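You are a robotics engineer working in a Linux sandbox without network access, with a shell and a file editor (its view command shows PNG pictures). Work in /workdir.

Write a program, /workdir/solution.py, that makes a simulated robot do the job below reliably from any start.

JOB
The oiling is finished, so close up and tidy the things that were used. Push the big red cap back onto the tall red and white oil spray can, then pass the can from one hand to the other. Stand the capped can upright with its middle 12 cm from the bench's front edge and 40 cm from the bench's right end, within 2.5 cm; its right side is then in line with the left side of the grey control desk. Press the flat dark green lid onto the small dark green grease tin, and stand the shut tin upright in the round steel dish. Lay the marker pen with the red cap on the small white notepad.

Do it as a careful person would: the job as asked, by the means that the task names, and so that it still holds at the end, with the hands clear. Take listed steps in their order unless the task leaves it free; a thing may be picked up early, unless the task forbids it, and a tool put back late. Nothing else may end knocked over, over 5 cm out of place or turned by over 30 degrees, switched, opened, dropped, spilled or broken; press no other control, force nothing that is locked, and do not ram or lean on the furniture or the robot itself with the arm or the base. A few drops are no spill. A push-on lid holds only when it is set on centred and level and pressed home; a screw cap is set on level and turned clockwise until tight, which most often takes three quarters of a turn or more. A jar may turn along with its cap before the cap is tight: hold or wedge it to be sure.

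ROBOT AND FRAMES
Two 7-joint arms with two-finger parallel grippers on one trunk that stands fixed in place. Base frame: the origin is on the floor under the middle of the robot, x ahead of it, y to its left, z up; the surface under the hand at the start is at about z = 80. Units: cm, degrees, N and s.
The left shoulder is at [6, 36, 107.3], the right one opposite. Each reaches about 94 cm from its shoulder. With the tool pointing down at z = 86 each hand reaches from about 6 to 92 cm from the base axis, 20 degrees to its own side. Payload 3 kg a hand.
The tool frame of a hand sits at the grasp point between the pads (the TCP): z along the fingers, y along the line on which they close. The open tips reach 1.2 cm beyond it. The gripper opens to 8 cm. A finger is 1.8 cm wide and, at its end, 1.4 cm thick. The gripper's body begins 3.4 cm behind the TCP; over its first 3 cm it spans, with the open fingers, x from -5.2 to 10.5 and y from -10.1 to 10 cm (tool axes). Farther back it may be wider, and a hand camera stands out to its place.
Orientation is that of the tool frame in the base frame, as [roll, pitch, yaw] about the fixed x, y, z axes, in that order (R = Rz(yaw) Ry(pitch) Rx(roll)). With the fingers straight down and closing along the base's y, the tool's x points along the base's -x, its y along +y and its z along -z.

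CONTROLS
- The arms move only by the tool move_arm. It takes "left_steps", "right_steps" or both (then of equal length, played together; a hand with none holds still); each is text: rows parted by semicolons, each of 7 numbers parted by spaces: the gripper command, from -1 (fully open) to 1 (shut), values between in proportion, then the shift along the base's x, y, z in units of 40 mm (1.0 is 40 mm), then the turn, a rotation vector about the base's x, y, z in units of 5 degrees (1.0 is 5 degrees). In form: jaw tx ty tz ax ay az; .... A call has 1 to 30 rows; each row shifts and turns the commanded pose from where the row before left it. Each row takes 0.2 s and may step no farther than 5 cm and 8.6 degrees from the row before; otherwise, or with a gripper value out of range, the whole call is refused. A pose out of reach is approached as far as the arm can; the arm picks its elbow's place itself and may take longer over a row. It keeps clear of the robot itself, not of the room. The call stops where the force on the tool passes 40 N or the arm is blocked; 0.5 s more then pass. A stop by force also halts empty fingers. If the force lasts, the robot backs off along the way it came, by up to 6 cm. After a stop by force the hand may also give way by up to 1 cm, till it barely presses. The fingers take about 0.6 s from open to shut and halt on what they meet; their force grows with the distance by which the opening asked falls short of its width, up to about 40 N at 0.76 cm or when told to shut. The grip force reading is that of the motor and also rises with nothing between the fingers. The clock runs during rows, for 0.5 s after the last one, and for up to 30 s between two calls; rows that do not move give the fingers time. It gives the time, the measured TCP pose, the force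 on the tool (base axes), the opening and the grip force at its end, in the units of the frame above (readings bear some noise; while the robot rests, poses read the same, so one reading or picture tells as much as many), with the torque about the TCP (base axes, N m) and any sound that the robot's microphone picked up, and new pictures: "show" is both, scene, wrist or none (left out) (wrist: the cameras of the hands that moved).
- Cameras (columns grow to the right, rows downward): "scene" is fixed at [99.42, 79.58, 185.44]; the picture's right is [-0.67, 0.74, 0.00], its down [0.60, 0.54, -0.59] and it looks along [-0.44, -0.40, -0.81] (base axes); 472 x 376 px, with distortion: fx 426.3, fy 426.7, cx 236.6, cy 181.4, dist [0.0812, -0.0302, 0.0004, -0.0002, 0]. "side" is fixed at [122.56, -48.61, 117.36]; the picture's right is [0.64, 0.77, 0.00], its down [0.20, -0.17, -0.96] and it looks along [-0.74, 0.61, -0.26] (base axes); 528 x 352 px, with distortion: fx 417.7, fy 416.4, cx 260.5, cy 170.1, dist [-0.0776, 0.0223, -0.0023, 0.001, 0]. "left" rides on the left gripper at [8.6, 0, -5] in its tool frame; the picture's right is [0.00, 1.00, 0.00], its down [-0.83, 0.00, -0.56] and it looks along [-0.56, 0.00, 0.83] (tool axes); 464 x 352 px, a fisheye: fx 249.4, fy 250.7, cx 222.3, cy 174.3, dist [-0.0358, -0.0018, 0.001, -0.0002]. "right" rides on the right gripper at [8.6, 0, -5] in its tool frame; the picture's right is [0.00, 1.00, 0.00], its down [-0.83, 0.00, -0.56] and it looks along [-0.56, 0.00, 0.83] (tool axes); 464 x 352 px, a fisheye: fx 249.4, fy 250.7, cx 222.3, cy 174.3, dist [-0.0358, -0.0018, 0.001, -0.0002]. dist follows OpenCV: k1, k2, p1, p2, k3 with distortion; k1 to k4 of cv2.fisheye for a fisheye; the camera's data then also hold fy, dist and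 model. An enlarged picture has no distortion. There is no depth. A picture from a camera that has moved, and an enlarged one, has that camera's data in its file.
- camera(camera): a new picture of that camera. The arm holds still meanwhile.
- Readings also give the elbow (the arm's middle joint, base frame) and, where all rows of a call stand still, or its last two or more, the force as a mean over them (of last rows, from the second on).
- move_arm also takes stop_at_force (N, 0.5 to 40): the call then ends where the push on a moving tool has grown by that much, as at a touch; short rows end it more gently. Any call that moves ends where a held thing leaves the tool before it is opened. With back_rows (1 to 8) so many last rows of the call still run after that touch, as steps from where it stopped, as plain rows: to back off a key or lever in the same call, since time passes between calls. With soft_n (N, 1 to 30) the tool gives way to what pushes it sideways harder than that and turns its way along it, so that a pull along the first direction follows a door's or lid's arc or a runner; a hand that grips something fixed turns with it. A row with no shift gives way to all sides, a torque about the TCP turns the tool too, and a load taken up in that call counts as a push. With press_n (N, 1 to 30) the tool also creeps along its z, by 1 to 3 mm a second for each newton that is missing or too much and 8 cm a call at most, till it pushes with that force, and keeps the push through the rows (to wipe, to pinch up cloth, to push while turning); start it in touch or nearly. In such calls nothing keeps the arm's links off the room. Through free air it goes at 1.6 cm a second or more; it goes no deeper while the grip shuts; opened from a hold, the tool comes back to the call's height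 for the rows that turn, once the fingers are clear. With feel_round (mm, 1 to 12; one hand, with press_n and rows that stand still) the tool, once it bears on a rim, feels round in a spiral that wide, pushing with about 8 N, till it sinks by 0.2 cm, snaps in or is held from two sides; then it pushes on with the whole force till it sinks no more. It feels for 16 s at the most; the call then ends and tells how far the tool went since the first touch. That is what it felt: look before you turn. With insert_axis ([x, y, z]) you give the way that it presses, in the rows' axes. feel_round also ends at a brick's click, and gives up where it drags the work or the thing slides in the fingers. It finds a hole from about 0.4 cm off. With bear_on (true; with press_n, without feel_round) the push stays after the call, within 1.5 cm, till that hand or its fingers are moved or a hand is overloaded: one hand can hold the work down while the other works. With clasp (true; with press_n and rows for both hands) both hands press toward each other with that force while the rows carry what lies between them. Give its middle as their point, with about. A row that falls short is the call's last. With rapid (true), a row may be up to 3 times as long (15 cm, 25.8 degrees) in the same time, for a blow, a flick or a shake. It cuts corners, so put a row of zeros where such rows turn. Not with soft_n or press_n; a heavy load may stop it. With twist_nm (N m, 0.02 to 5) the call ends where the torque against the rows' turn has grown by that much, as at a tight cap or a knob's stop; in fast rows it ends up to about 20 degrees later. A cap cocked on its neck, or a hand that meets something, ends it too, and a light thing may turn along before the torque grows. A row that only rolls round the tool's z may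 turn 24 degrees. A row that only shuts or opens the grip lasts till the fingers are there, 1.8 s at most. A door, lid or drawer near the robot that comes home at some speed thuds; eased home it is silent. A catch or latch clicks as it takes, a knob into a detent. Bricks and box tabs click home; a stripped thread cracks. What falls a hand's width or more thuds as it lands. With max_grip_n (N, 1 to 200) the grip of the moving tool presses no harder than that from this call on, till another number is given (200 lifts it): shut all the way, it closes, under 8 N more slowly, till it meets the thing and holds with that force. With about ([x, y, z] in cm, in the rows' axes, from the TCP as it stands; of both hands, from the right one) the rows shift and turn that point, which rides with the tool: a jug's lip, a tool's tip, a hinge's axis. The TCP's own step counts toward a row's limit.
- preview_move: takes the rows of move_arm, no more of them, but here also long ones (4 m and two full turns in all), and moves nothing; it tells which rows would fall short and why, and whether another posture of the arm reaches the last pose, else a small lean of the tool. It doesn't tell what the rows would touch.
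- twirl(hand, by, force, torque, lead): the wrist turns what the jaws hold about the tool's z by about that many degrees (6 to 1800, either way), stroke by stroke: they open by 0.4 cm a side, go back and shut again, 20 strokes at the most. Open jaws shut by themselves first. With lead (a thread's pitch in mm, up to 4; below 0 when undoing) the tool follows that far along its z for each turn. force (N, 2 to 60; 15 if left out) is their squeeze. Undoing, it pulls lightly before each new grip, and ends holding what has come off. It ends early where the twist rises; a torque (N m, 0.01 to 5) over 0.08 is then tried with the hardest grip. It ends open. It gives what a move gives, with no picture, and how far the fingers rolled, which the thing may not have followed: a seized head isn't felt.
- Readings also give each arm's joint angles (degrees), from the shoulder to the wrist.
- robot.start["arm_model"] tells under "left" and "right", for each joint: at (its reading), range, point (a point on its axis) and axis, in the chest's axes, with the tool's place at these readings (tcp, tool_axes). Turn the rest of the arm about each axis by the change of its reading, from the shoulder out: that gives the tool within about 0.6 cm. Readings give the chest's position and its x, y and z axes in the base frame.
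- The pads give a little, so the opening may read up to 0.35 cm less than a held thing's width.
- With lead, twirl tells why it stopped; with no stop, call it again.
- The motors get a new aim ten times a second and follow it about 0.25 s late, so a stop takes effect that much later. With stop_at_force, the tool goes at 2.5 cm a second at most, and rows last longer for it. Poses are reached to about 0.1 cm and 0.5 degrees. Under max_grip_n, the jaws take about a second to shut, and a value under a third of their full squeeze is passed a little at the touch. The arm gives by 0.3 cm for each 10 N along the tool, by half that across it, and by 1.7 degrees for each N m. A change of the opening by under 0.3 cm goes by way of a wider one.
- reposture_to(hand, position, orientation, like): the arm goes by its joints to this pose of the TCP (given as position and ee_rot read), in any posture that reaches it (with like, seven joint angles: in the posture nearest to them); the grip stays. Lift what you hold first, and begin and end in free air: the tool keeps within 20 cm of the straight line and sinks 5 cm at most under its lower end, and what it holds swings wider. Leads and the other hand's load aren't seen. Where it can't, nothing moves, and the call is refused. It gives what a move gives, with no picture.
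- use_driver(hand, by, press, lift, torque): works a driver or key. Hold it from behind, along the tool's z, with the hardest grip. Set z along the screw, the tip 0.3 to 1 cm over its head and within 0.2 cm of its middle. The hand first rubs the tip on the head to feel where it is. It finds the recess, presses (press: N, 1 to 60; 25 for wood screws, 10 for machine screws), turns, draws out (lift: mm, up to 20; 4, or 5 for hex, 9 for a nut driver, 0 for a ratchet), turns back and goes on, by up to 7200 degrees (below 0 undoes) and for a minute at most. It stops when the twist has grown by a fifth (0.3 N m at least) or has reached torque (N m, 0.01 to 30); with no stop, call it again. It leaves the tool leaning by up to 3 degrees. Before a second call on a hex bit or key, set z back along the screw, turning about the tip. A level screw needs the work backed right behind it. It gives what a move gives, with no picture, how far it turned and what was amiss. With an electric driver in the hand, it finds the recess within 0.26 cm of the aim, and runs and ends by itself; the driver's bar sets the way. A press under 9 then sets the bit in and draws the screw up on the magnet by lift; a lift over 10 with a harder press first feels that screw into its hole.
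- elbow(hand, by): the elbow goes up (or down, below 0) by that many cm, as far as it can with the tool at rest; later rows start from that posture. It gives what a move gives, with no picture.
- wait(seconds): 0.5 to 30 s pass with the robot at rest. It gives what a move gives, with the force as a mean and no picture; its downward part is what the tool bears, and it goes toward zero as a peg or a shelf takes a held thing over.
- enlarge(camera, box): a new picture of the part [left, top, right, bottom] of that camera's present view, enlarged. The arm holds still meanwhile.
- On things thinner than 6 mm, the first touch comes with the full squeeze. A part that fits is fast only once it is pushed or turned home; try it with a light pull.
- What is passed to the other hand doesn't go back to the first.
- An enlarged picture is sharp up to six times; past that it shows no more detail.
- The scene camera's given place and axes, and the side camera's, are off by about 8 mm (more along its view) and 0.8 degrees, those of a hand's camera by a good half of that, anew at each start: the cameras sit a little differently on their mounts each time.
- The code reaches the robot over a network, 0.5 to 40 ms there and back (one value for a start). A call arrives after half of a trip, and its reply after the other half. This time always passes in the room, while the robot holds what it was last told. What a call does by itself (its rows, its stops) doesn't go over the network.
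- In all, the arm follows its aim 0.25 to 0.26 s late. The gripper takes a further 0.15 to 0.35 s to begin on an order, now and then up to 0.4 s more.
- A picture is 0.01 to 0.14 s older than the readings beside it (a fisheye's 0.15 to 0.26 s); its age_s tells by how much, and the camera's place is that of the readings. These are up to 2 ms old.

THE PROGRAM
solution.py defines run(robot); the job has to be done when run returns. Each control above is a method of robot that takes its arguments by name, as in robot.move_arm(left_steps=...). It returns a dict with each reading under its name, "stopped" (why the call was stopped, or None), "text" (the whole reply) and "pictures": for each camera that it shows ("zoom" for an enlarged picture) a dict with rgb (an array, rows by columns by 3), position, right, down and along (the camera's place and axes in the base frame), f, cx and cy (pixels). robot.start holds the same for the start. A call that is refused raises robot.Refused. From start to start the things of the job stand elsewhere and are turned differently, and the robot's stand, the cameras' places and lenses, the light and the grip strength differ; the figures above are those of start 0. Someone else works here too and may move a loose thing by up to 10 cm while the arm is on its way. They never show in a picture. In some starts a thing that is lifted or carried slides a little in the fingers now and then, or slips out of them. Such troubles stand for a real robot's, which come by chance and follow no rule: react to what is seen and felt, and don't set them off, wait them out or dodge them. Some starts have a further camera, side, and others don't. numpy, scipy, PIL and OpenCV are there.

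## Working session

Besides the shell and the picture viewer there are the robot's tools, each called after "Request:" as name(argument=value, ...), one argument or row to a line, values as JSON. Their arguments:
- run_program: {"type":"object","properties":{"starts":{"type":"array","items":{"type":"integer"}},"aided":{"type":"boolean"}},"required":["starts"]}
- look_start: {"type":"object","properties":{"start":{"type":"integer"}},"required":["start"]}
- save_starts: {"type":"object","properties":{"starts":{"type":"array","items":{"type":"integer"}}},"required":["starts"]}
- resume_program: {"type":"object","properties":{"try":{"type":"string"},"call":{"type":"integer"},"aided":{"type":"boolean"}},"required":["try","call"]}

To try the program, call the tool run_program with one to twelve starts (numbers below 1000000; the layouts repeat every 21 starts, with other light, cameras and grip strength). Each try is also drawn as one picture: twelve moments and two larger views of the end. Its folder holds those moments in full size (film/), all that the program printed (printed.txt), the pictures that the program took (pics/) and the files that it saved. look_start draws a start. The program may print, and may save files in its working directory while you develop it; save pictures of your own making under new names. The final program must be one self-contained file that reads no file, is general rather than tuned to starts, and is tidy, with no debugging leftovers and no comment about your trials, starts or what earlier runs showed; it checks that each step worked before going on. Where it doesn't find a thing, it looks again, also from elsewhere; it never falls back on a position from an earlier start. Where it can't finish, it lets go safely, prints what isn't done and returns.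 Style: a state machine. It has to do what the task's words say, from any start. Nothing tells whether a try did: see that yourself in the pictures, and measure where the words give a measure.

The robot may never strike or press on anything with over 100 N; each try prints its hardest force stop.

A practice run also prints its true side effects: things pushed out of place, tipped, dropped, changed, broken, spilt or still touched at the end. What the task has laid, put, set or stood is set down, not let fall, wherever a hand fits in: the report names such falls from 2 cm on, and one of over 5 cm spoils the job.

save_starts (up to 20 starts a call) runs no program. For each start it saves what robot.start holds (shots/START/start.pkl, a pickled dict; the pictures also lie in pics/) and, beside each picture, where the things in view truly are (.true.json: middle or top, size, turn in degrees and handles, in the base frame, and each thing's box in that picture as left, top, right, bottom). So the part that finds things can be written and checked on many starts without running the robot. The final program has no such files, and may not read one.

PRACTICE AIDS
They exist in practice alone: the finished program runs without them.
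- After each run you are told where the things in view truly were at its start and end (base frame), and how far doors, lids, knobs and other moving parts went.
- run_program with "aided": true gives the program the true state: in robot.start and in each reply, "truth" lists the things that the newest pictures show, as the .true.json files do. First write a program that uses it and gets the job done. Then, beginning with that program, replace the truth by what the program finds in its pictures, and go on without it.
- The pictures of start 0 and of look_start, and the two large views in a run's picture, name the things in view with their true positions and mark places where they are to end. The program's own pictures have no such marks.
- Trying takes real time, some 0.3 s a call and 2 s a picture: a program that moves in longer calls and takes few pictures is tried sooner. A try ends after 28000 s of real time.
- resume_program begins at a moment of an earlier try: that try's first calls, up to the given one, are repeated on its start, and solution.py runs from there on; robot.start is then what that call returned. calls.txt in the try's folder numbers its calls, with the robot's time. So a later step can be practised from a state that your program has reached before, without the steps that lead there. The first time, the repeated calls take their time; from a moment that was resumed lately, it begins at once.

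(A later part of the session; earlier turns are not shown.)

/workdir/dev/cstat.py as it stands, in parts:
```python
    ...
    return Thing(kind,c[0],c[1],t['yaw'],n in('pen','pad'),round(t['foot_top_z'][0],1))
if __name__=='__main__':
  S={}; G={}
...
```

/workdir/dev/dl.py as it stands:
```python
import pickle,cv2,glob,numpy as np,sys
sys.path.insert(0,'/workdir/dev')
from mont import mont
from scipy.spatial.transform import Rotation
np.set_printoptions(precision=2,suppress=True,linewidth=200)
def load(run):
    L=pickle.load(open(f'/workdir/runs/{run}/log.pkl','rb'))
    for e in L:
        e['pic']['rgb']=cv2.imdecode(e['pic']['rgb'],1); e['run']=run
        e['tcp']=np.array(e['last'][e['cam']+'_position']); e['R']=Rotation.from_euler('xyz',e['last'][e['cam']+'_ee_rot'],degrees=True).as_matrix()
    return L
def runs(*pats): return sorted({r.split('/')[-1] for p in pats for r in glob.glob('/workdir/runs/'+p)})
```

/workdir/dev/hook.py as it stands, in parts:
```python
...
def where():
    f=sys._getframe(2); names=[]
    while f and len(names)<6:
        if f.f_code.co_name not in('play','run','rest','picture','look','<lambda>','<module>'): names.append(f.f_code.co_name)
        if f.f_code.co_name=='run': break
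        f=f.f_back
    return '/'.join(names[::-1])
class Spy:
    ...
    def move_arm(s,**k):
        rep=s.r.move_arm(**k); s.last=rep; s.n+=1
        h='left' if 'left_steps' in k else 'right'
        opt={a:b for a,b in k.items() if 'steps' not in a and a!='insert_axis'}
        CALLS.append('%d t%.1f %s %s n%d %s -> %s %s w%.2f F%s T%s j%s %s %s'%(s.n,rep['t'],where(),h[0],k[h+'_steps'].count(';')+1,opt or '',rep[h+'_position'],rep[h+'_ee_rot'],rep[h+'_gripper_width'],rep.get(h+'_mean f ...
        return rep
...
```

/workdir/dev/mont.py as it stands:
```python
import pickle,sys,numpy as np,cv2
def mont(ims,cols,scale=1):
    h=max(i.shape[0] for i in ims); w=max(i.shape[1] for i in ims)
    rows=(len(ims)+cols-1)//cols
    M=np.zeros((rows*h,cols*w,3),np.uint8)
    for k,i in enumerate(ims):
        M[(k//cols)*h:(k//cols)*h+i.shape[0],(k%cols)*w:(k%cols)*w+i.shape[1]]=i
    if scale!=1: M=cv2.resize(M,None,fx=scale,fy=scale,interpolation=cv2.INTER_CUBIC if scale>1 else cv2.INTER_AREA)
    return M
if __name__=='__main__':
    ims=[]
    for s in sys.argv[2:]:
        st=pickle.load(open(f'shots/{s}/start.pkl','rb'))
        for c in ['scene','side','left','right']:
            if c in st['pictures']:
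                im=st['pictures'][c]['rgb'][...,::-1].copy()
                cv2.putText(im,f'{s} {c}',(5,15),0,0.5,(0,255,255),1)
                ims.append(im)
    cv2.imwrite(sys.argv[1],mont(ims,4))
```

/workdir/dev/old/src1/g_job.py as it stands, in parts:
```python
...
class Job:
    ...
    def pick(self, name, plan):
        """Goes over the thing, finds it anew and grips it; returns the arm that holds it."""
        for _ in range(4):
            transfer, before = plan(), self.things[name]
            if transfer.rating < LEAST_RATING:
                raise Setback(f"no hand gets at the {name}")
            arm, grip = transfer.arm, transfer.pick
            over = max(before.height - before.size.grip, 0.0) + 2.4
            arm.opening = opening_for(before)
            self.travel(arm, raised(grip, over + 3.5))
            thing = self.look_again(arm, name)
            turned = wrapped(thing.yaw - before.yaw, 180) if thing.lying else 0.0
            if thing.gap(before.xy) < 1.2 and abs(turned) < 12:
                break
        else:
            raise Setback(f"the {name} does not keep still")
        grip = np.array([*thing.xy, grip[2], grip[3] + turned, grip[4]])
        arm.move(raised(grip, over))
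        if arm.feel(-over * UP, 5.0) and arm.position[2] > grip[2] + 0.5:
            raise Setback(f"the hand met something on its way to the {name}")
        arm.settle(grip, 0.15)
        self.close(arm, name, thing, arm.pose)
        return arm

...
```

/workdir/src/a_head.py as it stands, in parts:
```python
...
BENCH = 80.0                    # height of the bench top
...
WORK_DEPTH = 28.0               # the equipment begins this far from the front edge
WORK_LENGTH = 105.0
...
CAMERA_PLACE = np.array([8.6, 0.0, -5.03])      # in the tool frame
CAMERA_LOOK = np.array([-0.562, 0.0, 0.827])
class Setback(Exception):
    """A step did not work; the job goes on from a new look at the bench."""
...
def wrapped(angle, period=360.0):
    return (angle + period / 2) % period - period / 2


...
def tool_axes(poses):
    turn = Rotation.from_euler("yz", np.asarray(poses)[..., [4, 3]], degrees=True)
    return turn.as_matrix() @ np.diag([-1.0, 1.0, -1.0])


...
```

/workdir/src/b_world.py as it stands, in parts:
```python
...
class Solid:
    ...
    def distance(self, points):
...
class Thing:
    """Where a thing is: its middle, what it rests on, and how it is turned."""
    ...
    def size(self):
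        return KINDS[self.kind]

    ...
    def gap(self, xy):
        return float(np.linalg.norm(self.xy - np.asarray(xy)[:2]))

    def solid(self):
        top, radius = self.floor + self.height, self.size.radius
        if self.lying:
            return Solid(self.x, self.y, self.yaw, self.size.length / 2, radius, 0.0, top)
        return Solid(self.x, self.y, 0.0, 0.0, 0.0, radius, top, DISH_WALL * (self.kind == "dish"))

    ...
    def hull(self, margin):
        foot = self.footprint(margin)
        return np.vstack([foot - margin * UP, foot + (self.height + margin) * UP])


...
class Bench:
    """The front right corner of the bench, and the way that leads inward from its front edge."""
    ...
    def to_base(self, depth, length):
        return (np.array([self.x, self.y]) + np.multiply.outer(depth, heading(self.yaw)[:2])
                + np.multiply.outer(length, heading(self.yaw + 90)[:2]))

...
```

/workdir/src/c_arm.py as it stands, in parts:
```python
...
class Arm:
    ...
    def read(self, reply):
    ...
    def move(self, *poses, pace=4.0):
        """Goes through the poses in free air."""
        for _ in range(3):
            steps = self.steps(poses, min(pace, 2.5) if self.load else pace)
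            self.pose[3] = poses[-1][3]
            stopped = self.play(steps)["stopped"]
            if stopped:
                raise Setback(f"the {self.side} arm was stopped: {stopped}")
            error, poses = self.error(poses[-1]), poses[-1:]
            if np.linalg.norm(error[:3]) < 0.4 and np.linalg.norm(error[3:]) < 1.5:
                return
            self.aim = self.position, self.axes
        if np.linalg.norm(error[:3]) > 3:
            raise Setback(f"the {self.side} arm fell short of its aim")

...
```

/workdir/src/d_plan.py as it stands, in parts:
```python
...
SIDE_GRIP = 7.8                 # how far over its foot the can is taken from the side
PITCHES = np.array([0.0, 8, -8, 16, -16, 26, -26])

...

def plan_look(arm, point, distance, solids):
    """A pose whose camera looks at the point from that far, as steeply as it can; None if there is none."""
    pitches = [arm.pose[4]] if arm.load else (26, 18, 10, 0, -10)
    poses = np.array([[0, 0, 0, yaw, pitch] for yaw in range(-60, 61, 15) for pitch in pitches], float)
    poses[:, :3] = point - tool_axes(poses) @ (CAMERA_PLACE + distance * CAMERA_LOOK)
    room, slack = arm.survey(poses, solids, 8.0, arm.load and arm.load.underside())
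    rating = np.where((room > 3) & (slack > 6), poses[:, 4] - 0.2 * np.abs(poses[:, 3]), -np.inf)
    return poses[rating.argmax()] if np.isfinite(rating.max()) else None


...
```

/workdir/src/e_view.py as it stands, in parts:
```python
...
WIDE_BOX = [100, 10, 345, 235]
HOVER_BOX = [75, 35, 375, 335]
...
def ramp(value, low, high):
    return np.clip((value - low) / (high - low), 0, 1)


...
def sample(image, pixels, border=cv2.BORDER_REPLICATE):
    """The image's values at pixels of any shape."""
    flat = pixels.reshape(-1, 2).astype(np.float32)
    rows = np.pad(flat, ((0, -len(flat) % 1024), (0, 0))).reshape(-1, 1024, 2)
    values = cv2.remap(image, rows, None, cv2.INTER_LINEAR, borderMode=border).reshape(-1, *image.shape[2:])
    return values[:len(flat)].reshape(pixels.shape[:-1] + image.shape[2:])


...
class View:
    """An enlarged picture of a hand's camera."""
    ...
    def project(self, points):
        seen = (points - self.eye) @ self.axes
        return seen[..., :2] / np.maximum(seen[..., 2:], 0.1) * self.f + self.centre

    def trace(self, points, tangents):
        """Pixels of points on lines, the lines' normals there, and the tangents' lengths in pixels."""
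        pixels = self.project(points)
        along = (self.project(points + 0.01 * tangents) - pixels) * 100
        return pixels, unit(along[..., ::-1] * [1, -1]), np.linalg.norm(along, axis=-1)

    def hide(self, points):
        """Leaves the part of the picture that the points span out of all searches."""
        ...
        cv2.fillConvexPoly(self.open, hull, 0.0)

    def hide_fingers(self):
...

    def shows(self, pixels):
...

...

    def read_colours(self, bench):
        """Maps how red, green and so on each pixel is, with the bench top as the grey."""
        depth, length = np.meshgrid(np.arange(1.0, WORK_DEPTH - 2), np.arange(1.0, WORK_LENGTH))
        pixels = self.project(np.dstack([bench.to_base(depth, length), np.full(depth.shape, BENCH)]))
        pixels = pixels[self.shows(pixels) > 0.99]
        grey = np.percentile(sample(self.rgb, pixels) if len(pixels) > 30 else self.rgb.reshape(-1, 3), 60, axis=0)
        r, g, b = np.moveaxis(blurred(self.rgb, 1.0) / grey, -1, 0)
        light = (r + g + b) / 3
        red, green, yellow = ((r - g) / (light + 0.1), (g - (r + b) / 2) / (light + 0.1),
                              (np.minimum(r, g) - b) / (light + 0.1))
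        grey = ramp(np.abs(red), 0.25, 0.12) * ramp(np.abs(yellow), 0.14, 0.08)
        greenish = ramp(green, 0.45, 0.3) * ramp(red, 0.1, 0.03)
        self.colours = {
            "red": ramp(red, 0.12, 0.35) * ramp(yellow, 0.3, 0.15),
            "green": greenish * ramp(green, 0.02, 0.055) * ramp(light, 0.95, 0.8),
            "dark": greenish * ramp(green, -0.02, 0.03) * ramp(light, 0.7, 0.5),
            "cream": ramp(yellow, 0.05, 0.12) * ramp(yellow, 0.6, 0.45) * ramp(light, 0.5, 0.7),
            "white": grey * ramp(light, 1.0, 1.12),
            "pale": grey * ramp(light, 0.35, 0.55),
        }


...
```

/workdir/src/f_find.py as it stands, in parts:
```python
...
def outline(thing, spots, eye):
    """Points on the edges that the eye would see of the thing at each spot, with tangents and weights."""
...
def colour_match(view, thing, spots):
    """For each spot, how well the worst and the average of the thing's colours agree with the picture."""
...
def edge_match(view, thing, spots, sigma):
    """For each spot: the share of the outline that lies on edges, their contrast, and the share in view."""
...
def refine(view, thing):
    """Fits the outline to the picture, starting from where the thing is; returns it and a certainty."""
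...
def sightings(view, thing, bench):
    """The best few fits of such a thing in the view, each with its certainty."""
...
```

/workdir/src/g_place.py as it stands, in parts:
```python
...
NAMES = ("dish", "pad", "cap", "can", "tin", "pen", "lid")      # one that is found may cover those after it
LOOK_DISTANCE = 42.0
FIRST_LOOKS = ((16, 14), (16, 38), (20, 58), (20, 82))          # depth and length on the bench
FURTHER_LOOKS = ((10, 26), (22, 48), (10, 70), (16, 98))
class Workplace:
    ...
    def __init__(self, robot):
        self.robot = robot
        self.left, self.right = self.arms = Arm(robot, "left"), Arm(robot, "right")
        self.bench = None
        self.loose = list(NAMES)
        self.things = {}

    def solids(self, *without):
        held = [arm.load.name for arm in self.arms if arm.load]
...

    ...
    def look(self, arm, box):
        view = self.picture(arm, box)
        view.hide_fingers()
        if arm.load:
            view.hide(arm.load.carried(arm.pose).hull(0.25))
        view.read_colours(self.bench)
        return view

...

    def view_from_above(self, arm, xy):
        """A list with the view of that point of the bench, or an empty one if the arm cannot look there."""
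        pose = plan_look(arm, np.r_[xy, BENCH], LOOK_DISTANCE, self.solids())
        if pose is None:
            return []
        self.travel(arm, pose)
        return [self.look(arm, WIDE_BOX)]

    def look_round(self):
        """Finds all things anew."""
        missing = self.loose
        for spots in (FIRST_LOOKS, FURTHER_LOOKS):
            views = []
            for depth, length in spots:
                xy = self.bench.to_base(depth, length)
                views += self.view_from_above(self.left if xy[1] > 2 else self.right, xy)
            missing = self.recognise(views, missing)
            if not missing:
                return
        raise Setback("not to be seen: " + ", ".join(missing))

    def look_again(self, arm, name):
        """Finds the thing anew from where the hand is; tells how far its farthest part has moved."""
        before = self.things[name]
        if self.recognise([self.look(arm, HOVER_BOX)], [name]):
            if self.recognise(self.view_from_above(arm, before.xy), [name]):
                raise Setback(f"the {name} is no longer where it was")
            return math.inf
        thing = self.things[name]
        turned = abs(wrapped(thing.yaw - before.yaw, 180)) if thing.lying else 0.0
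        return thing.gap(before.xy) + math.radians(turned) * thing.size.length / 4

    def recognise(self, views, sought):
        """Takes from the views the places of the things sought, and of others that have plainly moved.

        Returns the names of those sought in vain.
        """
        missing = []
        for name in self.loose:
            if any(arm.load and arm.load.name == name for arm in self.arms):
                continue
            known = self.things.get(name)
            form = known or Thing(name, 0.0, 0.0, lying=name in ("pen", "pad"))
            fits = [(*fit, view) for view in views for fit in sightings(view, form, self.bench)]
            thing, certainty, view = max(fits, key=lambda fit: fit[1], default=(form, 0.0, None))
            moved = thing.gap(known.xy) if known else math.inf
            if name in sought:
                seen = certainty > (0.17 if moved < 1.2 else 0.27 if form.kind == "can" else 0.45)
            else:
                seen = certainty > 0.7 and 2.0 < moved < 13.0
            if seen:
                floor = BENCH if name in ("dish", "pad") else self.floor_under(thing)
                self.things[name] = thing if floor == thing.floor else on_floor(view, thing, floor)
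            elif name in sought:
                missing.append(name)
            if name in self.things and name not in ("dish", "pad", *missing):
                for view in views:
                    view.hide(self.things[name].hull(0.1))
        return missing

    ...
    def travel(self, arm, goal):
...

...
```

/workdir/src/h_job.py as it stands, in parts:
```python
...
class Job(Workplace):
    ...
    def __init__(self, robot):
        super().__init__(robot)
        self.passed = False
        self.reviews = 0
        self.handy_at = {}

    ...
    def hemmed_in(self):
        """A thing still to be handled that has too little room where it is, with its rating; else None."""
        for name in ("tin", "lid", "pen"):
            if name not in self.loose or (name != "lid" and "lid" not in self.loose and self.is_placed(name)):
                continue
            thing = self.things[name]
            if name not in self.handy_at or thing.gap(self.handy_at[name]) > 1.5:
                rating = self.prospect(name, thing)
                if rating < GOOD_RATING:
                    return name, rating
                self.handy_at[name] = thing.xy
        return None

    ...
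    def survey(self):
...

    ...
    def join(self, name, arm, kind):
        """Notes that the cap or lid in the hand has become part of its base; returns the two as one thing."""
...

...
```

```bash
cd /workdir && cat > dev/tr.sh <<'E'
#!/bin/bash
# tr.sh run from to [width] [grep]
awk -v a=$2 -v b=$3 '$1>=a && $1<=b' /workdir/runs/$1/trace.txt | grep -E "${5:-.}" | sed -E 's/ j\[[^]]*\]//; s/ T\[[^]]*\]//; s/stopped in row ([0-9]+) \((left|right) hand\):/@\1/; s/.stop_at_force./saf/' | cut -c1-${4:-220}
E
dev/tr.sh 010_start0 0 150 170 'seen|offset|held|snap|999'; dev/tr.sh 010_start8 40 190 200 'seen|offset|held|snap|left the'
```

```text
25   seen dish [-0.1  -0.53], pad [ 0.07 -0.21], cap [-0.41 -0.35], can [ 0.02 -0.17], tin [-0.13 -0.17], pen [ 0.25 -0.06], lid [-0.03 -0.22] missing []
29   seen lid [ 0.09 -0.07] missing []
32   seen lid [ 0.11 -0.02] missing []
45   seen cap [-0.18  0.05] missing []
49   seen cap [-0.16  0.05] missing []
59 pic left cap_can/bring/look_again held err [ 0.08 -0.01  0.02] tilt 0
59   seen can [-0.19 -0.07] missing []
64 t123.8 cap_can/press l n8 {'press_n': 20} -> [66.04, 23.0, 96.08] [179.7, 0.3, 150.2] w6.48 F[-2.12, 1.12, 18.55]  {'heard': 'snap'}
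84   seen lid [ 0.01 -0.01] missing []
87   seen lid [0.01 0.01] missing []
94 pic right shut_tin/bring/look_again held err [-0.06  0.04 -0.03] tilt 0 true off [0.1 0.3]
94   seen tin [ 0.02 -0.08] missing []
97 pic right shut_tin/seat_lid held err [-0.13 -0.04 -0.05] tilt 0 true off [0.  0.3]
97   offset [-0.03  0.24]
100 pic right shut_tin/seat_lid held err [-0.06  0.06 -0.04] tilt 0 true off [0. 0.]
100   offset [0.02 0.05]
103 t196.4 shut_tin/seat_lid/press r n8 {'press_n': 12} -> [68.24, 5.51, 85.73] [179.8, 0.6, -179.9] w4.57 F[-1.97, -1.4, 10.07]  {'heard': 'snap'}
113   seen tin [-0.18 -0.06] missing []
116   seen tin [-0.18 -0.08] missing []
125 pic left stow_tin/bring/look_again held err [0.12 0.03 0.01] tilt 0
125   seen dish [-0.17 -0.05] missing []
134   seen pen [ 0.25 -0.06] missing ['pen']
137   seen pen [ 0.15 -0.06] missing []
140   seen pen [ 0.15 -0.06] missing ['pen']
143   seen pen [ 0.12 -0.03] missing []
147   seen pen [ 0.12 -0.03] missing ['pen']
49   seen cap [-0.16 -0.14] missing []
52   seen cap [-0.09 -0.09] missing []
57 t121.6 cap_can/bring/travel/move l n18  -> [70.6, 19.15, 103.11] [-179.9, -0.1, 164.6] w0.01 F[0.7, 0.5, -0.5] @18 the held thing left the tool {'heard': 'thud'}
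73   seen dish [ 0.13 -0.26], pad [0.15 0.25], cap [-0.16 -0.16], can [-0.1  -0.07], tin [ 0.07 -0.1 ], pen [0.   0.06], lid [0.06 0.15] missing []
77   seen cap [0.08 0.03] missing []
80   seen cap [ 0.05 -0.02] missing []
86 pic left cap_can/bring/look_again held err [-0.03  0.04  0.06] tilt 0
86   seen can [-0.09 -0.11] missing []
93 t189.4 cap_can/press l n8 {'press_n': 20} -> [70.29, 19.4, 96.0] [-179.9, -7.9, 150.0] w6.54 F[-2.18, 2.31, 18.6]  {'heard': 'snap'}
113   seen lid [0.09 0.07] missing []
116   seen lid [0.09 0.02] missing []
124 pic right shut_tin/bring/look_again held err [-0.17  0.   -0.03] tilt 0 true off [0.  0.1]
124   seen tin [ 0.08 -0.02] missing []
127 pic right shut_tin/seat_lid held err [-0.14  0.05 -0.02] tilt 0 true off [0.2 0.1]
127   offset [0.18 0.1 ]
130 pic right shut_tin/seat_lid held err [-0.15  0.06 -0.07] tilt 0 true off [ 0.1 -0.1]
130   offset [ 0.11 -0.05]
133 pic right shut_tin/seat_lid held err [-0.09  0.01 -0.09] tilt 0 true off [-0.1  0. ]
133   offset [-0.   -0.05]
137 t260.4 shut_tin/seat_lid/press r n8 {'press_n': 20} -> [69.23, 2.69, 85.7] [179.7, 0.4, 164.3] w4.59 F[-4.6, -1.54, 17.5]  {'heard': 'snap'}
148   seen tin [-0.09 -0.07] missing []
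151   seen tin [-0.09 -0.04] missing []
157 pic left stow_tin/bring/look_again held err [ 0.09 -0.04 -0.04] tilt 0
157   seen dish [-0.1  -0.14] missing []
165   seen pen [ 0.08 -0.11] missing []
168   seen pen [ 0.05 -0.19] missing []
175 pic right lay_pen/bring/look_again held err [-0.12  0.07 -0.11] tilt 2
175   seen pad [0.15 0.25] missing ['pad']
178 pic right lay_pen/bring/look_again/view_from_above held err [-0.1   0.09 -0.1 ] tilt 2
178   seen pad [0.15 0.25] missing ['pad']
182 t333.7 recover/recover/free_hands/put/travel/move r n27  -> [65.2, -19.51, 115.22] [-179.9, -8.3, 170.1] w0.01 F[0.3, 0.0, -0.7] @15 the held thing left the tool {'heard': 'thud'}
```

```bash
cd /workdir && cat > dev/rp.py <<'E'
import sys,types,time; sys.path.insert(0,'/workdir/dev')
from dl import *
exec(''.join(open(f).read() for f in sorted(glob.glob('/workdir/src/*.py'))))
def view_of(e):
    v=View(e['pic'],types.SimpleNamespace(position=e['tcp'],axes=e['R'],camera_shift=e['shift'],width=e['last'][e['cam']+'_gripper_width']))
    v.hide_fingers()
    if e['held']: v.hide(Thing(**e['held']).hull(.25))
    e['B']=Bench(**e['bench']); e['T']={n:Thing(**t) for n,t in e['things'].items()}
    v.read_colours(e['B']); return v
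def draw(v,ths,bright=1):
    im=np.clip(v.rgb[...,::-1]*bright,0,255).astype(np.uint8).copy(); im[v.open<.5]//=2
    for th in ths:
        P,T,W=outline(th,np.array([[th.x,th.y,th.yaw]]),v.eye)
        for p,w in zip(v.project(P[0]),W[0]):
            if w>0 and abs(p).max()<2000: cv2.circle(im,tuple(np.round(p).astype(int)),1,(0,255,255),-1)
    return im
if __name__=='__main__':
    ims=[]
    for a in sys.argv[1:]:
        run,n,name=a.split(':'); e=[e for e in load(run) if e['n']==int(n)][0]; v=view_of(e); th=e['T'][name]
        F=sightings(v,th,e['B']); sp=np.array([[th.x,th.y,th.yaw]])
        print(a,[(f[0].xy,round(f[0].yaw),round(f[1],2)) for f in F],'known',th.xy,'colour',colour_match(v,th,sp),'edge',np.ravel(edge_match(v,th,sp,.8)),e['truth'].get(name,{}).get('centre'))
        ims.append(draw(v,[f[0] for f in F[:1]] or [th]))
    cv2.imwrite('/workdir/dev/a.png',mont(ims,min(3,len(ims))))
E
python3 dev/rp.py 010_start0:134:pen 010_start0:140:pen 010_start8:175:pad 010_start8:178:pad 010_start8:165:pen 010_start8:86:can
```

```text
010_start0:134:pen [(array([ 53.74, -11.82]), 64, 0.1), (array([ 56.44, -11.38]), 38, 0.15), (array([ 52.66, -14.22]), 246, 0.09)] known [ 68.25 -21.06] colour [0.51] edge [0.91 0.22 1.  ] [68.0, -21.0, 80.9]
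010_start0:140:pen [(array([ 54.11, -11.39]), 66, 0.11), (array([ 53.18, -13.57]), 218, 0.07), (array([ 56.17, -11.3 ]), 31, 0.07)] known [ 68.15 -21.06] colour [0.51] edge [0.86 0.22 1.  ] [68.0, -21.0, 80.9]
010_start8:175:pad [] known [ 49.55 -19.55] colour [0.4] edge [0.39 0.06 0.48] [49.4, -19.8, 80.4]
010_start8:178:pad [] known [ 49.55 -19.55] colour [0.06] edge [0.18 0.07 0.78] [49.4, -19.8, 80.4]
010_start8:165:pen [(array([ 64.88, -19.11]), 155, 0.8)] known [ 64.8  -18.94] colour [0.95] edge [0.85 0.16 1.  ] [64.8, -19.0, 80.9]
010_start8:86:can [(array([70.21, 19.29]), 0, 0.29), (array([66.36, 25.57]), 0, 0.11), (array([66.34, 24.35]), 0, 0.11)] known [70.2  19.33] colour [0.7] edge [0.69 0.18 0.48] [70.3, 19.4, 88.1]
```

View /workdir/dev/a.png

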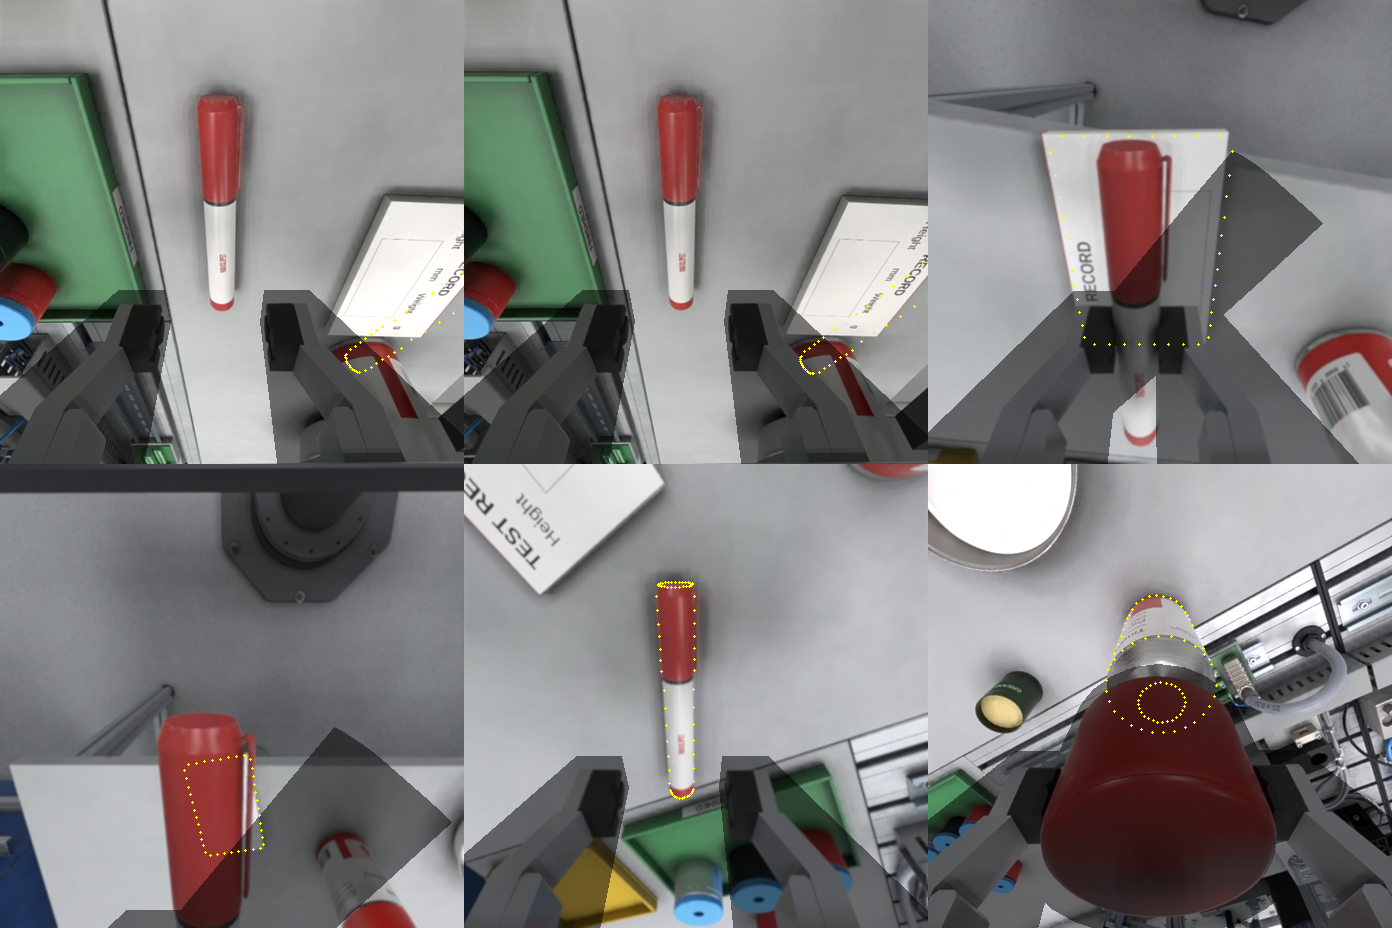

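```bash
cd /workdir && cat > dev/sub.py <<'E'
def sub(f,a,b):
    f='/workdir/'+f; s=open(f).read(); assert s.count(a)>=1,(f,a); open(f,'w').write(s.replace(a,b))
def between(f,a,b,new):
    f='/workdir/'+f; s=open(f).read(); i=s.index(a); j=s.index(b,i) if b else len(s); open(f,'w').write(s[:i]+new+s[j:])
E
python3 - <<'E'
import sys; sys.path.insert(0,'dev')
from sub import *
sub('src/c_arm.py','            self.pose[3] = poses[-1][3]\n','            self.pose = np.r_[self.pose[:3], poses[-1][3], self.pose[4]]\n')
between('src/e_view.py','    def read_colours','        r, g, b','''    def read_colours(self, bench, things):
        """Maps how red, green and so on each pixel is, with the bare bench top as the grey."""
        xy = bench.to_base(*np.mgrid[1:WORK_DEPTH - 2, 1:WORK_LENGTH]).reshape(-1, 2)
        points = np.column_stack([xy, np.full(len(xy), BENCH)])
        for thing in things:
            points = points[replace(thing.solid(), wall=0.0).distance(points) > 1.5]
        pixels = self.project(points)
        pixels = pixels[self.shows(pixels) > 0.99]
        grey = np.percentile(sample(self.rgb, pixels) if len(pixels) > 15 else self.rgb.reshape(-1, 3), 55, axis=0)
''')
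sub('src/e_view.py','"white": grey * ramp(light, 1.0, 1.12),','"white": grey * (0.6 * ramp(light, 0.55, 0.8) + 0.4 * ramp(light, 0.98, 1.12)),')
sub('src/g_place.py','view.read_colours(self.bench)','view.read_colours(self.bench, self.things.values())')
sub('dev/rp.py',"v.read_colours(e['B'])","v.read_colours(e['B'],e['T'].values())")
between('src/g_place.py','    def view_from_above','    def recognise','''    def look_round(self):
        """Finds all things anew, from above."""
        missing = self.loose
        for spots in (FIRST_LOOKS, FURTHER_LOOKS):
            views = []
            for depth, length in spots:
                point = np.r_[self.bench.to_base(depth, length), BENCH]
                arm = self.left if point[1] > 2 else self.right
                pose = plan_look(arm, point, self.solids())
                if pose is not None:
                    arm.opening = 8.0
                    self.travel(arm, pose)
                    views.append(self.look(arm, WIDE_BOX))
            missing = self.recognise(views, missing)
            if not missing:
                return
        raise Setback("not to be seen: " + ", ".join(missing))

    def look_again(self, arm, name):
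        """Finds the thing anew from where the hand is; tells about how far it has moved.

        If it is not found, a look from above has to tell first whether it is still there.
        """
        before = self.things[name]
        if self.recognise([self.look(arm, HOVER_BOX)], [name]) and before.gap(self.missed_at[name]) > 1.0:
            self.missed_at[name] = before.xy
            raise Setback(f"the {name} is not seen where it was")
        thing = self.things[name]
        turned = abs(wrapped(thing.yaw - before.yaw, 180)) if thing.lying else 0.0
        return thing.gap(before.xy) + math.radians(turned) * thing.size.length / 4

''')
sub('src/g_place.py','''        self.things = {}
''','''        self.things = {}
        self.missed_at = dict.fromkeys(NAMES, NOWHERE)
''')
sub('src/g_place.py','LOOK_DISTANCE = 42.0\n','NOWHERE = (math.inf, math.inf)\n')
sub('src/g_place.py','''            thing, certainty, view = max''','''            if known and name in sought:
                fits += [(*refine(view, known), view) for view in views]
            thing, certainty, view = max''')
sub('src/h_job.py','self.handy_at = {}','self.handy_at = dict.fromkeys(NAMES, NOWHERE)')
sub('src/h_job.py','if name not in self.handy_at or thing.gap','if thing.gap')
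between('src/d_plan.py','def plan_look','    rating = np.where((room > 3)','''def plan_look(arm, point, solids):
    """A pose whose camera looks down at the point, as steeply as it can; None if there is none."""
    poses = np.array([[0, 0, 0, yaw, pitch] for yaw in range(-60, 61, 15) for pitch in (26, 18, 10, 0, -10)], float)
    poses[:, :3] = point - tool_axes(poses) @ (CAMERA_PLACE + LOOK_DISTANCE * CAMERA_LOOK)
    room, slack = arm.survey(poses, solids)
''')
sub('src/d_plan.py','PITCHES = np','LOOK_DISTANCE = 42.0\nPITCHES = np')
E
./build.sh dev/hook.py; python3 dev/rp.py 010_start0:134:pen 010_start0:140:pen
```

```text
010_start0:134:pen [(array([ 68.2 , -20.96]), 270, 0.73), (array([ 53.74, -11.82]), 64, 0.1)] known [ 68.25 -21.06] colour [0.82] edge [0.91 0.22 1.  ] [68.0, -21.0, 80.9]
010_start0:140:pen [(array([ 68.2 , -20.98]), 270, 0.73), (array([ 53.99, -11.89]), 69, 0.13)] known [ 68.15 -21.06] colour [0.82] edge [0.86 0.22 1.  ] [68.0, -21.0, 80.9]
```

Request:
run_program(
  starts=[0,1,2,3,4,5,6,7,8],
  aided=true,
)

```text
start 0: the program ran to its end; ended at 348 s after 197 calls; force stops 0; side effects: none; picture: runs/011_start0/film.png
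truly, at the start (base frame, cm): penetrating oil can middle [66.2, 23.0, 88.1], turned -90.0 degrees; front of the bench top [58.2, 35.0, 80.0], turned -90.0 degrees; grease tin middle [68.1, 5.5, 82.5], turned 39.0 degrees; parts dish top [52.3, 11.7, 81.4], turned -176.0 degrees; marker pen middle [68.0, -21.0, 80.9], turned -90.0 degrees; pad of test records middle [55.6, -15.9, 80.4], turned 87.0 degrees; grease tin lid middle [67.0, -7.0, 80.5], turned -90.0 degrees; end cap middle [81.7, -15.6, 82.9], turned -90.0 degrees; end cap middle [81.5, -20.6, 82.9], turned -50.0 degrees; steel parts dish middle [52.3, 11.7, 82.1], turned -176.0 degrees; end cap middle [81.7, -25.6, 82.9], turned -10.0 degrees; finished cylinder middle [81.7, -15.6, 81.5], turned -90.0 degrees; tray of finished cylinders middle [79.2, -20.5, 80.6], turned -90.0 degrees; finished cylinder middle [81.5, -20.6, 81.5], turned -50.0 degrees; lid middle [65.0, 35.0, 82.3], turned -90.0 degrees; finished cylinder middle [81.7, -25.6, 81.5], turned -10.0 degrees
truly, at the end (base frame, cm): penetrating oil can middle [55.5, -5.2, 88.1], turned -150.0 degrees; front of the bench top [58.2, 35.0, 80.0], turned -90.0 degrees; grease tin middle [52.3, 11.8, 83.9], turned 24.0 degrees; parts dish top [52.3, 11.7, 81.4], turned -176.0 degrees; marker pen middle [55.6, -16.2, 81.7], turned -48.0 degrees; pad of test records middle [55.6, -15.9, 80.4], turned 87.0 degrees; grease tin lid middle [52.3, 11.8, 86.2], turned -106.0 degrees
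truly, parts that move: upper coils slides from 0 (shut) to 8 (open) mm: 0 at the start, 0 to 0 on the way, 0 at the end; spring feeder slide slides from 0 (shut) to 66 (open) mm: 0 at the start, 0 to 0 on the way, 0 at the end
The job is done.

start 1: the program ran to its end; ended at 455 s after 238 calls; force stops 0; side effects: none; picture: runs/011_start1/film.png
truly, at the start (base frame, cm): penetrating oil can middle [76.2, 18.0, 88.1], turned -90.0 degrees; front of the bench top [68.2, 30.0, 80.0], turned -90.0 degrees; grease tin middle [74.0, -4.4, 82.5], turned 156.0 degrees; parts dish top [63.3, 11.2, 81.4], turned -98.0 degrees; marker pen middle [78.0, -26.0, 80.9], turned -90.0 degrees; pad of test records middle [61.7, -21.4, 80.4], turned 86.0 degrees; grease tin lid middle [77.0, -12.0, 80.5], turned -90.0 degrees; steel parts dish middle [63.3, 11.2, 82.1], turned -98.0 degrees; lid middle [75.0, 30.0, 82.3], turned -90.0 degrees; tray of finished cylinders middle [89.2, -25.5, 80.6], turned -90.0 degrees; end cap middle [91.5, -25.6, 82.9], turned -50.0 degrees
truly, at the end (base frame, cm): penetrating oil can middle [66.3, -9.9, 88.1], turned -144.0 degrees; front of the bench top [68.2, 30.0, 80.0], turned -90.0 degrees; grease tin middle [63.2, 11.3, 83.9], turned 142.0 degrees; parts dish top [63.3, 11.2, 81.4], turned -98.0 degrees; marker pen middle [61.7, -21.4, 81.7], turned -109.0 degrees; pad of test records middle [61.8, -21.4, 80.4], turned 86.0 degrees
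truly, parts that move: spring feeder slide slides from 0 (shut) to 66 (open) mm: 0 at the start, 0 to 0 on the way, 0 at the end; upper coils slides from 0 (shut) to 8 (open) mm: 0 at the start, 0 to 0 on the way, 0 at the end
   off 97 can [0.9 2.5] [65.4, -12.5, 88.3] 5
   off 103 can [0.8 1.7] [65.5, -11.7, 88.1] 0
   off 130 can [0.8 1.7] [65.5, -11.7, 88.1] 0
   off 133 can [0.8 1.7] [65.5, -11.7, 88.1] 0
   off 141 can [0.8 1.7] [65.5, -11.7, 88.1] 0
   off 149 can [0.8 1.7] [65.5, -11.7, 88.1] 0
   off 152 can [0.8 1.7] [65.5, -11.7, 88.1] 0
   off 157 can [0.8 1.7] [65.5, -11.7, 88.1] 0
   off 180 pen [1.3 3.2] [61.5, -21.3, 81.7] 0
   off 183 pen [1.3 3.2] [61.5, -21.3, 81.7] 0
The job is done.

start 2: the program ran to its end; ended at 307 s after 166 calls; force stops 0; side effects: none; picture: runs/011_start2/film.png
truly, at the start (base frame, cm): penetrating oil can middle [74.3, 24.3, 88.1], turned -111.0 degrees; front of the bench top [63.2, 40.0, 80.0], turned -90.0 degrees; grease tin middle [73.7, 5.7, 82.5], turned -139.0 degrees; parts dish top [60.8, 14.9, 81.4], turned -178.0 degrees; marker pen middle [73.0, -16.0, 80.9], turned -90.0 degrees; pad of test records middle [64.1, -16.6, 80.4], turned -111.0 degrees; grease tin lid middle [72.0, -2.0, 80.5], turned -90.0 degrees; end cap middle [86.5, -15.6, 82.9], turned -50.0 degrees; end cap middle [86.7, -10.6, 82.9], turned -90.0 degrees; end cap middle [86.7, -20.6, 82.9], turned -10.0 degrees; tray of finished cylinders middle [84.2, -15.5, 80.6], turned -90.0 degrees; finished cylinder middle [86.5, -15.6, 81.5], turned -50.0 degrees; finished cylinder middle [86.7, -10.6, 81.5], turned -90.0 degrees; finished cylinder middle [86.7, -20.6, 81.5], turned -10.0 degrees; lid middle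 [70.0, 40.0, 82.3], turned -90.0 degrees; reject tray middle [84.2, -32.0, 80.6], turned -90.0 degrees
truly, at the end (base frame, cm): penetrating oil can middle [61.1, 0.0, 88.1], turned 142.0 degrees; front of the bench top [63.2, 40.0, 80.0], turned -90.0 degrees; grease tin middle [60.7, 15.0, 83.9], turned 176.0 degrees; parts dish top [60.8, 14.9, 81.4], turned -178.0 degrees; marker pen middle [63.9, -16.6, 81.7], turned -111.0 degrees; pad of test records middle [64.1, -16.6, 80.4], turned -111.0 degrees; grease tin lid middle [60.7, 15.0, 86.2], turned 119.0 degrees
truly, parts that move: spring feeder slide slides from 0 (shut) to 66 (open) mm: 0 at the start, 0 to 0 on the way, 0 at the end; cap pusher slides from 0 (shut) to 83 (open) mm: 0 at the start, 0 to 0 on the way, 0 at the end
The job is done.

start 3: the program ran to its end; ended at 278 s after 154 calls; force stops 0; side effects: none; picture: runs/011_start3/film.png
truly, at the start (base frame, cm): penetrating oil can middle [67.3, 18.7, 88.1], turned -61.0 degrees; front of the bench top [58.2, 30.0, 80.0], turned -90.0 degrees; grease tin middle [70.8, 0.7, 82.5], turned -21.0 degrees; parts dish top [51.0, 18.0, 81.4], turned 102.0 degrees; marker pen middle [67.4, -22.6, 80.9], turned -101.0 degrees; pad of test records middle [50.7, -24.7, 80.4], turned 28.0 degrees; grease tin lid middle [67.0, -12.0, 80.5], turned -90.0 degrees; lid middle [65.0, 30.0, 82.3], turned -90.0 degrees; steel parts dish middle [51.0, 18.0, 82.1], turned 102.0 degrees; tray of finished cylinders middle [79.2, -25.5, 80.6], turned -90.0 degrees; end cap middle [81.5, -25.6, 82.9], turned -50.0 degrees; end cap middle [81.7, -20.6, 82.9], turned -90.0 degrees; end cap middle [81.7, -30.6, 82.9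], turned -10.0 degrees; finished cylinder middle [81.5, -25.6, 81.5], turned -50.0 degrees; finished cylinder middle [81.7, -20.6, 81.5], turned -90.0 degrees
truly, at the end (base frame, cm): penetrating oil can middle [55.7, -9.9, 88.1], turned -120.0 degrees; front of the bench top [58.2, 30.0, 80.0], turned -90.0 degrees; grease tin middle [51.0, 18.1, 83.9], turned -37.0 degrees; parts dish top [51.0, 18.0, 81.4], turned 102.0 degrees; marker pen middle [50.6, -24.5, 81.7], turned -151.0 degrees; pad of test records middle [50.7, -24.7, 80.4], turned 28.0 degrees; grease tin lid middle [51.0, 18.1, 86.2], turned -135.0 degrees; steel parts dish middle [51.0, 18.0, 82.1], turned 102.0 degrees; lid middle [55.7, -9.9, 95.3], turned -90.0 degrees
truly, parts that move: spring feeder slide slides from 0 (shut) to 66 (open) mm: 0 at the start, 0 to 0 on the way, 0 at the end; upper coils slides from 0 (shut) to 8 (open) mm: 0 at the start, 0 to 0 on the way, 0 at the end
The job is done.

start 4: the program ran to its end; ended at 296 s after 149 calls; force stops 0; side effects: none; picture: runs/011_start4/film.png
truly, at the start (base frame, cm): penetrating oil can middle [66.2, 18.0, 88.1], turned -90.0 degrees; front of the bench top [58.2, 30.0, 80.0], turned -90.0 degrees; grease tin middle [69.1, -5.2, 82.5], turned -87.0 degrees; parts dish top [51.1, 3.0, 81.4], turned -92.0 degrees; marker pen middle [68.0, -26.0, 80.9], turned -90.0 degrees; pad of test records middle [58.4, -22.6, 80.4], turned 161.0 degrees; lid middle [65.0, 30.0, 82.3], turned -90.0 degrees; steel parts dish middle [51.1, 3.0, 82.1], turned -92.0 degrees; grease tin lid middle [67.0, -12.0, 80.5], turned -90.0 degrees; spring feeder slide middle [92.0, 17.5, 82.6], slid to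 0.0 (shut 0.0, open 6.6)
truly, at the end (base frame, cm): penetrating oil can middle [56.3, -10.0, 88.1], turned -150.0 degrees; front of the bench top [58.2, 30.0, 80.0], turned -90.0 degrees; grease tin middle [51.0, 3.0, 83.9], turned -132.0 degrees; parts dish top [51.1, 3.0, 81.4], turned -92.0 degrees; marker pen middle [58.2, -22.6, 81.7], turned -79.0 degrees; pad of test records middle [58.4, -22.6, 80.4], turned 161.0 degrees; lid middle [56.3, -10.0, 95.3], turned -105.0 degrees
truly, parts that move: spring feeder slide slides from 0 (shut) to 66 (open) mm: 0 at the start, 0 to 0 on the way, 0 at the end; upper coils slides from 0 (shut) to 8 (open) mm: 0 at the start, 0 to 0 on the way, 0 at the end
The job is done.

start 5: the program ran to its end; ended at 324 s after 158 calls; force stops 0; side effects: none; picture: runs/011_start5/film.png
truly, at the start (base frame, cm): penetrating oil can middle [72.3, 24.4, 88.1], turned 39.0 degrees; front of the bench top [63.2, 35.0, 80.0], turned -90.0 degrees; grease tin middle [75.8, 2.5, 82.5], turned -51.0 degrees; parts dish top [56.2, 11.7, 81.4], turned -10.0 degrees; marker pen middle [68.8, -20.5, 80.9], turned -96.0 degrees; pad of test records middle [56.1, -18.0, 80.4], turned -8.0 degrees; grease tin lid middle [72.0, -7.0, 80.5], turned -90.0 degrees; lid middle [70.0, 35.0, 82.3], turned -90.0 degrees; steel parts dish middle [56.2, 11.7, 82.1], turned -10.0 degrees; end cap middle [86.5, -20.6, 82.9], turned -50.0 degrees; tray of finished cylinders middle [84.2, -20.5, 80.6], turned -90.0 degrees; end cap middle [86.7, -15.7, 82.9], turned -90.0 degrees
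truly, at the end (base frame, cm): penetrating oil can middle [61.5, -5.2, 88.1], turned -31.0 degrees; front of the bench top [63.2, 35.0, 80.0], turned -90.0 degrees; grease tin middle [55.9, 11.6, 83.9], turned -49.0 degrees; parts dish top [56.2, 11.7, 81.4], turned -10.0 degrees; marker pen middle [56.3, -17.9, 81.7], turned 22.0 degrees; pad of test records middle [56.1, -18.0, 80.4], turned -8.0 degrees; grease tin lid middle [55.9, 11.6, 86.2], turned -44.0 degrees
truly, parts that move: spring feeder slide slides from 0 (shut) to 66 (open) mm: 0 at the start, 0 to 0 on the way, 0 at the end; upper coils slides from 0 (shut) to 8 (open) mm: 0 at the start, 0 to 0 on the way, 0 at the end
The job is done.

start 6: the program ran to its end; ended at 292 s after 154 calls; force stops 0; side effects: none; picture: runs/011_start6/film.png
truly, at the start (base frame, cm): penetrating oil can middle [68.6, 27.3, 88.1], turned -82.0 degrees; front of the bench top [58.2, 40.0, 80.0], turned -90.0 degrees; grease tin middle [64.5, 11.9, 82.5], turned -69.0 degrees; parts dish top [52.3, 25.5, 81.4], turned 91.0 degrees; marker pen middle [68.0, -16.0, 80.9], turned -90.0 degrees; pad of test records middle [51.5, -11.5, 80.4], turned -155.0 degrees; steel parts dish middle [52.3, 25.5, 82.1], turned 91.0 degrees; lid middle [65.0, 40.0, 82.3], turned -90.0 degrees; grease tin lid middle [67.0, -2.0, 80.5], turned -90.0 degrees; end cap middle [81.5, -15.6, 82.9], turned -50.0 degrees; end cap middle [81.7, -10.7, 82.9], turned -90.0 degrees; end cap middle [81.7, -20.7, 82.9], turned -10.0 degrees; tray of finished cylinders middle [79.2, -15.5, 80.6], turned -90.0 degrees; finished cylinder middle [81.5, -15.6, 81.5], turned -50.0 degrees; finished cylinder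 middle [81.7, -10.7, 81.5], turned -90.0 degrees; finished cylinder middle [81.7, -20.7, 81.5], turned -10.0 degrees
truly, at the end (base frame, cm): penetrating oil can middle [56.5, 0.4, 88.1], turned -143.0 degrees; front of the bench top [58.2, 40.0, 80.0], turned -90.0 degrees; grease tin middle [51.9, 25.4, 83.9], turned -84.0 degrees; parts dish top [52.3, 25.5, 81.4], turned 91.0 degrees; marker pen middle [51.5, -11.9, 81.7], turned 25.0 degrees; pad of test records middle [51.5, -11.5, 80.4], turned -155.0 degrees; grease tin lid middle [51.9, 25.4, 86.2], turned -105.0 degrees; steel parts dish middle [52.3, 25.5, 82.1], turned 91.0 degrees
truly, parts that move: spring feeder slide slides from 0 (shut) to 66 (open) mm: 0 at the start, 0 to 0 on the way, 0 at the end
The job is done.

start 7: the program ran to its end; ended at 426 s after 251 calls; force stops 0; side effects: none; picture: runs/011_start7/film.png
truly, at the start (base frame, cm): penetrating oil can middle [76.0, 20.3, 88.1], turned -167.0 degrees; front of the bench top [63.2, 35.0, 80.0], turned -90.0 degrees; grease tin middle [75.8, 3.9, 82.5], turned -118.0 degrees; parts dish top [59.1, 14.4, 81.4], turned 123.0 degrees; marker pen middle [73.5, -20.4, 80.9], turned 80.0 degrees; pad of test records middle [56.1, -20.3, 80.4], turned 30.0 degrees; lid middle [70.0, 35.0, 82.3], turned -90.0 degrees; steel parts dish middle [59.1, 14.4, 82.1], turned 123.0 degrees; grease tin lid middle [72.0, -7.0, 80.5], turned -90.0 degrees
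truly, at the end (base frame, cm): penetrating oil can middle [60.9, -5.0, 88.1], turned 117.0 degrees; front of the bench top [63.2, 35.0, 80.0], turned -90.0 degrees; grease tin middle [59.1, 14.3, 83.9], turned -133.0 degrees; parts dish top [59.1, 14.4, 81.4], turned 123.0 degrees; marker pen middle [56.3, -20.5, 81.7], turned 30.0 degrees; pad of test records middle [56.1, -20.3, 80.4], turned 30.0 degrees; grease tin lid middle [59.1, 14.3, 86.2], turned 64.0 degrees
truly, parts that move: spring feeder slide slides from 0 (shut) to 66 (open) mm: 0 at the start, 0 to 0 on the way, 0 at the end
survey: not to be seen: can
   at call 39
survey: not to be seen: can
   at call 69
The job is done.

start 8: the program ran to its end; ended at 828 s after 467 calls; force stops 0; side effects: none; picture: runs/011_start8/film.png
truly, at the start (base frame, cm): penetrating oil can middle [70.3, 19.4, 88.1], turned -54.0 degrees; front of the bench top [58.2, 35.0, 80.0], turned -90.0 degrees; grease tin middle [68.8, 2.7, 82.5], turned -113.0 degrees; parts dish top [52.4, 14.9, 81.4], turned 108.0 degrees; marker pen middle [64.8, -19.0, 80.9], turned 155.0 degrees; pad of test records middle [49.4, -19.8, 80.4], turned -170.0 degrees; grease tin lid middle [67.0, -7.0, 80.5], turned -90.0 degrees; lid middle [65.0, 35.0, 82.3], turned -90.0 degrees; end cap middle [81.7, -15.6, 82.9], turned -90.0 degrees; end cap middle [81.5, -20.6, 82.9], turned -50.0 degrees; tray of finished cylinders middle [79.2, -20.5, 80.6], turned -90.0 degrees; finished cylinder middle [81.7, -15.6, 81.5], turned -90.0 degrees; end cap middle [81.7, -25.6, 82.9], turned -10.0 degrees; finished cylinder middle [81.5, -20.6, 81.5], turned -50.0 degrees; steel parts dish middle [52.4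, 14.9, 82.1], turned 108.0 degrees; finished cylinder middle [81.7, -25.6, 81.5], turned -10.0 degrees
truly, at the end (base frame, cm): penetrating oil can middle [56.1, -4.4, 88.1], turned -149.0 degrees; front of the bench top [58.2, 35.0, 80.0], turned -90.0 degrees; grease tin middle [65.2, -25.4, 2.5], turned 121.0 degrees; parts dish top [52.4, 14.9, 81.4], turned 108.0 degrees; marker pen middle [64.8, -19.0, 80.9], turned 155.0 degrees; pad of test records middle [49.4, -19.8, 80.4], turned -170.0 degrees
truly, parts that move: upper coils slides from 0 (shut) to 8 (open) mm: 0 at the start, 0 to 0 on the way, 0 at the end; spring feeder slide slides from 0 (shut) to 66 (open) mm: 0 at the start, 0 to 0 on the way, 0 at the end
stow_tin: the tin slipped out of the left hand
   at call 126
   off 144 tin [ 3.4 28.3] [65.2, -25.4, 2.5] 0
   off 160 tin [ 3.4 28.3] [65.2, -25.4, 2.5] 0
survey: not to be seen: tin
   at call 160
   off 180 tin [ 3.4 28.3] [65.2, -25.4, 2.5] 0
   off 197 tin [ 3.4 28.3] [65.2, -25.4, 2.5] 0
survey: not to be seen: tin
   at call 197
   off 213 tin [ 3.4 28.3] [65.2, -25.4, 2.5] 0
   off 230 tin [ 3.4 28.3] [65.2, -25.4, 2.5] 0
survey: not to be seen: tin
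   at call 230
   off 248 tin [ 3.4 28.3] [65.2, -25.4, 2.5] 0
   off 264 tin [ 3.4 28.3] [65.2, -25.4, 2.5] 0
survey: not to be seen: tin
   at call 264
   off 281 tin [ 3.4 28.3] [65.2, -25.4, 2.5] 0
   off 298 tin [ 3.4 28.3] [65.2, -25.4, 2.5] 0
survey: not to be seen: tin
   at call 298
   off 318 tin [ 3.4 28.3] [65.2, -25.4, 2.5] 0
   off 332 tin [ 3.4 28.3] [65.2, -25.4, 2.5] 0
survey: not to be seen: tin
   at call 332
   off 348 tin [ 3.4 28.3] [65.2, -25.4, 2.5] 0
   off 362 tin [ 3.4 28.3] [65.2, -25.4, 2.5] 0
survey: not to be seen: tin
   at call 362
   off 380 tin [ 3.4 28.3] [65.2, -25.4, 2.5] 0
   off 394 tin [ 3.4 28.3] [65.2, -25.4, 2.5] 0
survey: not to be seen: tin
   at call 394
   off 413 tin [ 3.4 28.3] [65.2, -25.4, 2.5] 0
   off 430 tin [ 3.4 28.3] [65.2, -25.4, 2.5] 0
survey: not to be seen: tin
   at call 430
   off 446 tin [ 3.4 28.3] [65.2, -25.4, 2.5] 0
   off 465 tin [ 3.4 28.3] [65.2, -25.4, 2.5] 0
survey: not to be seen: tin
Not done: stand the tin in the dish; lay the pen on the notepad
```

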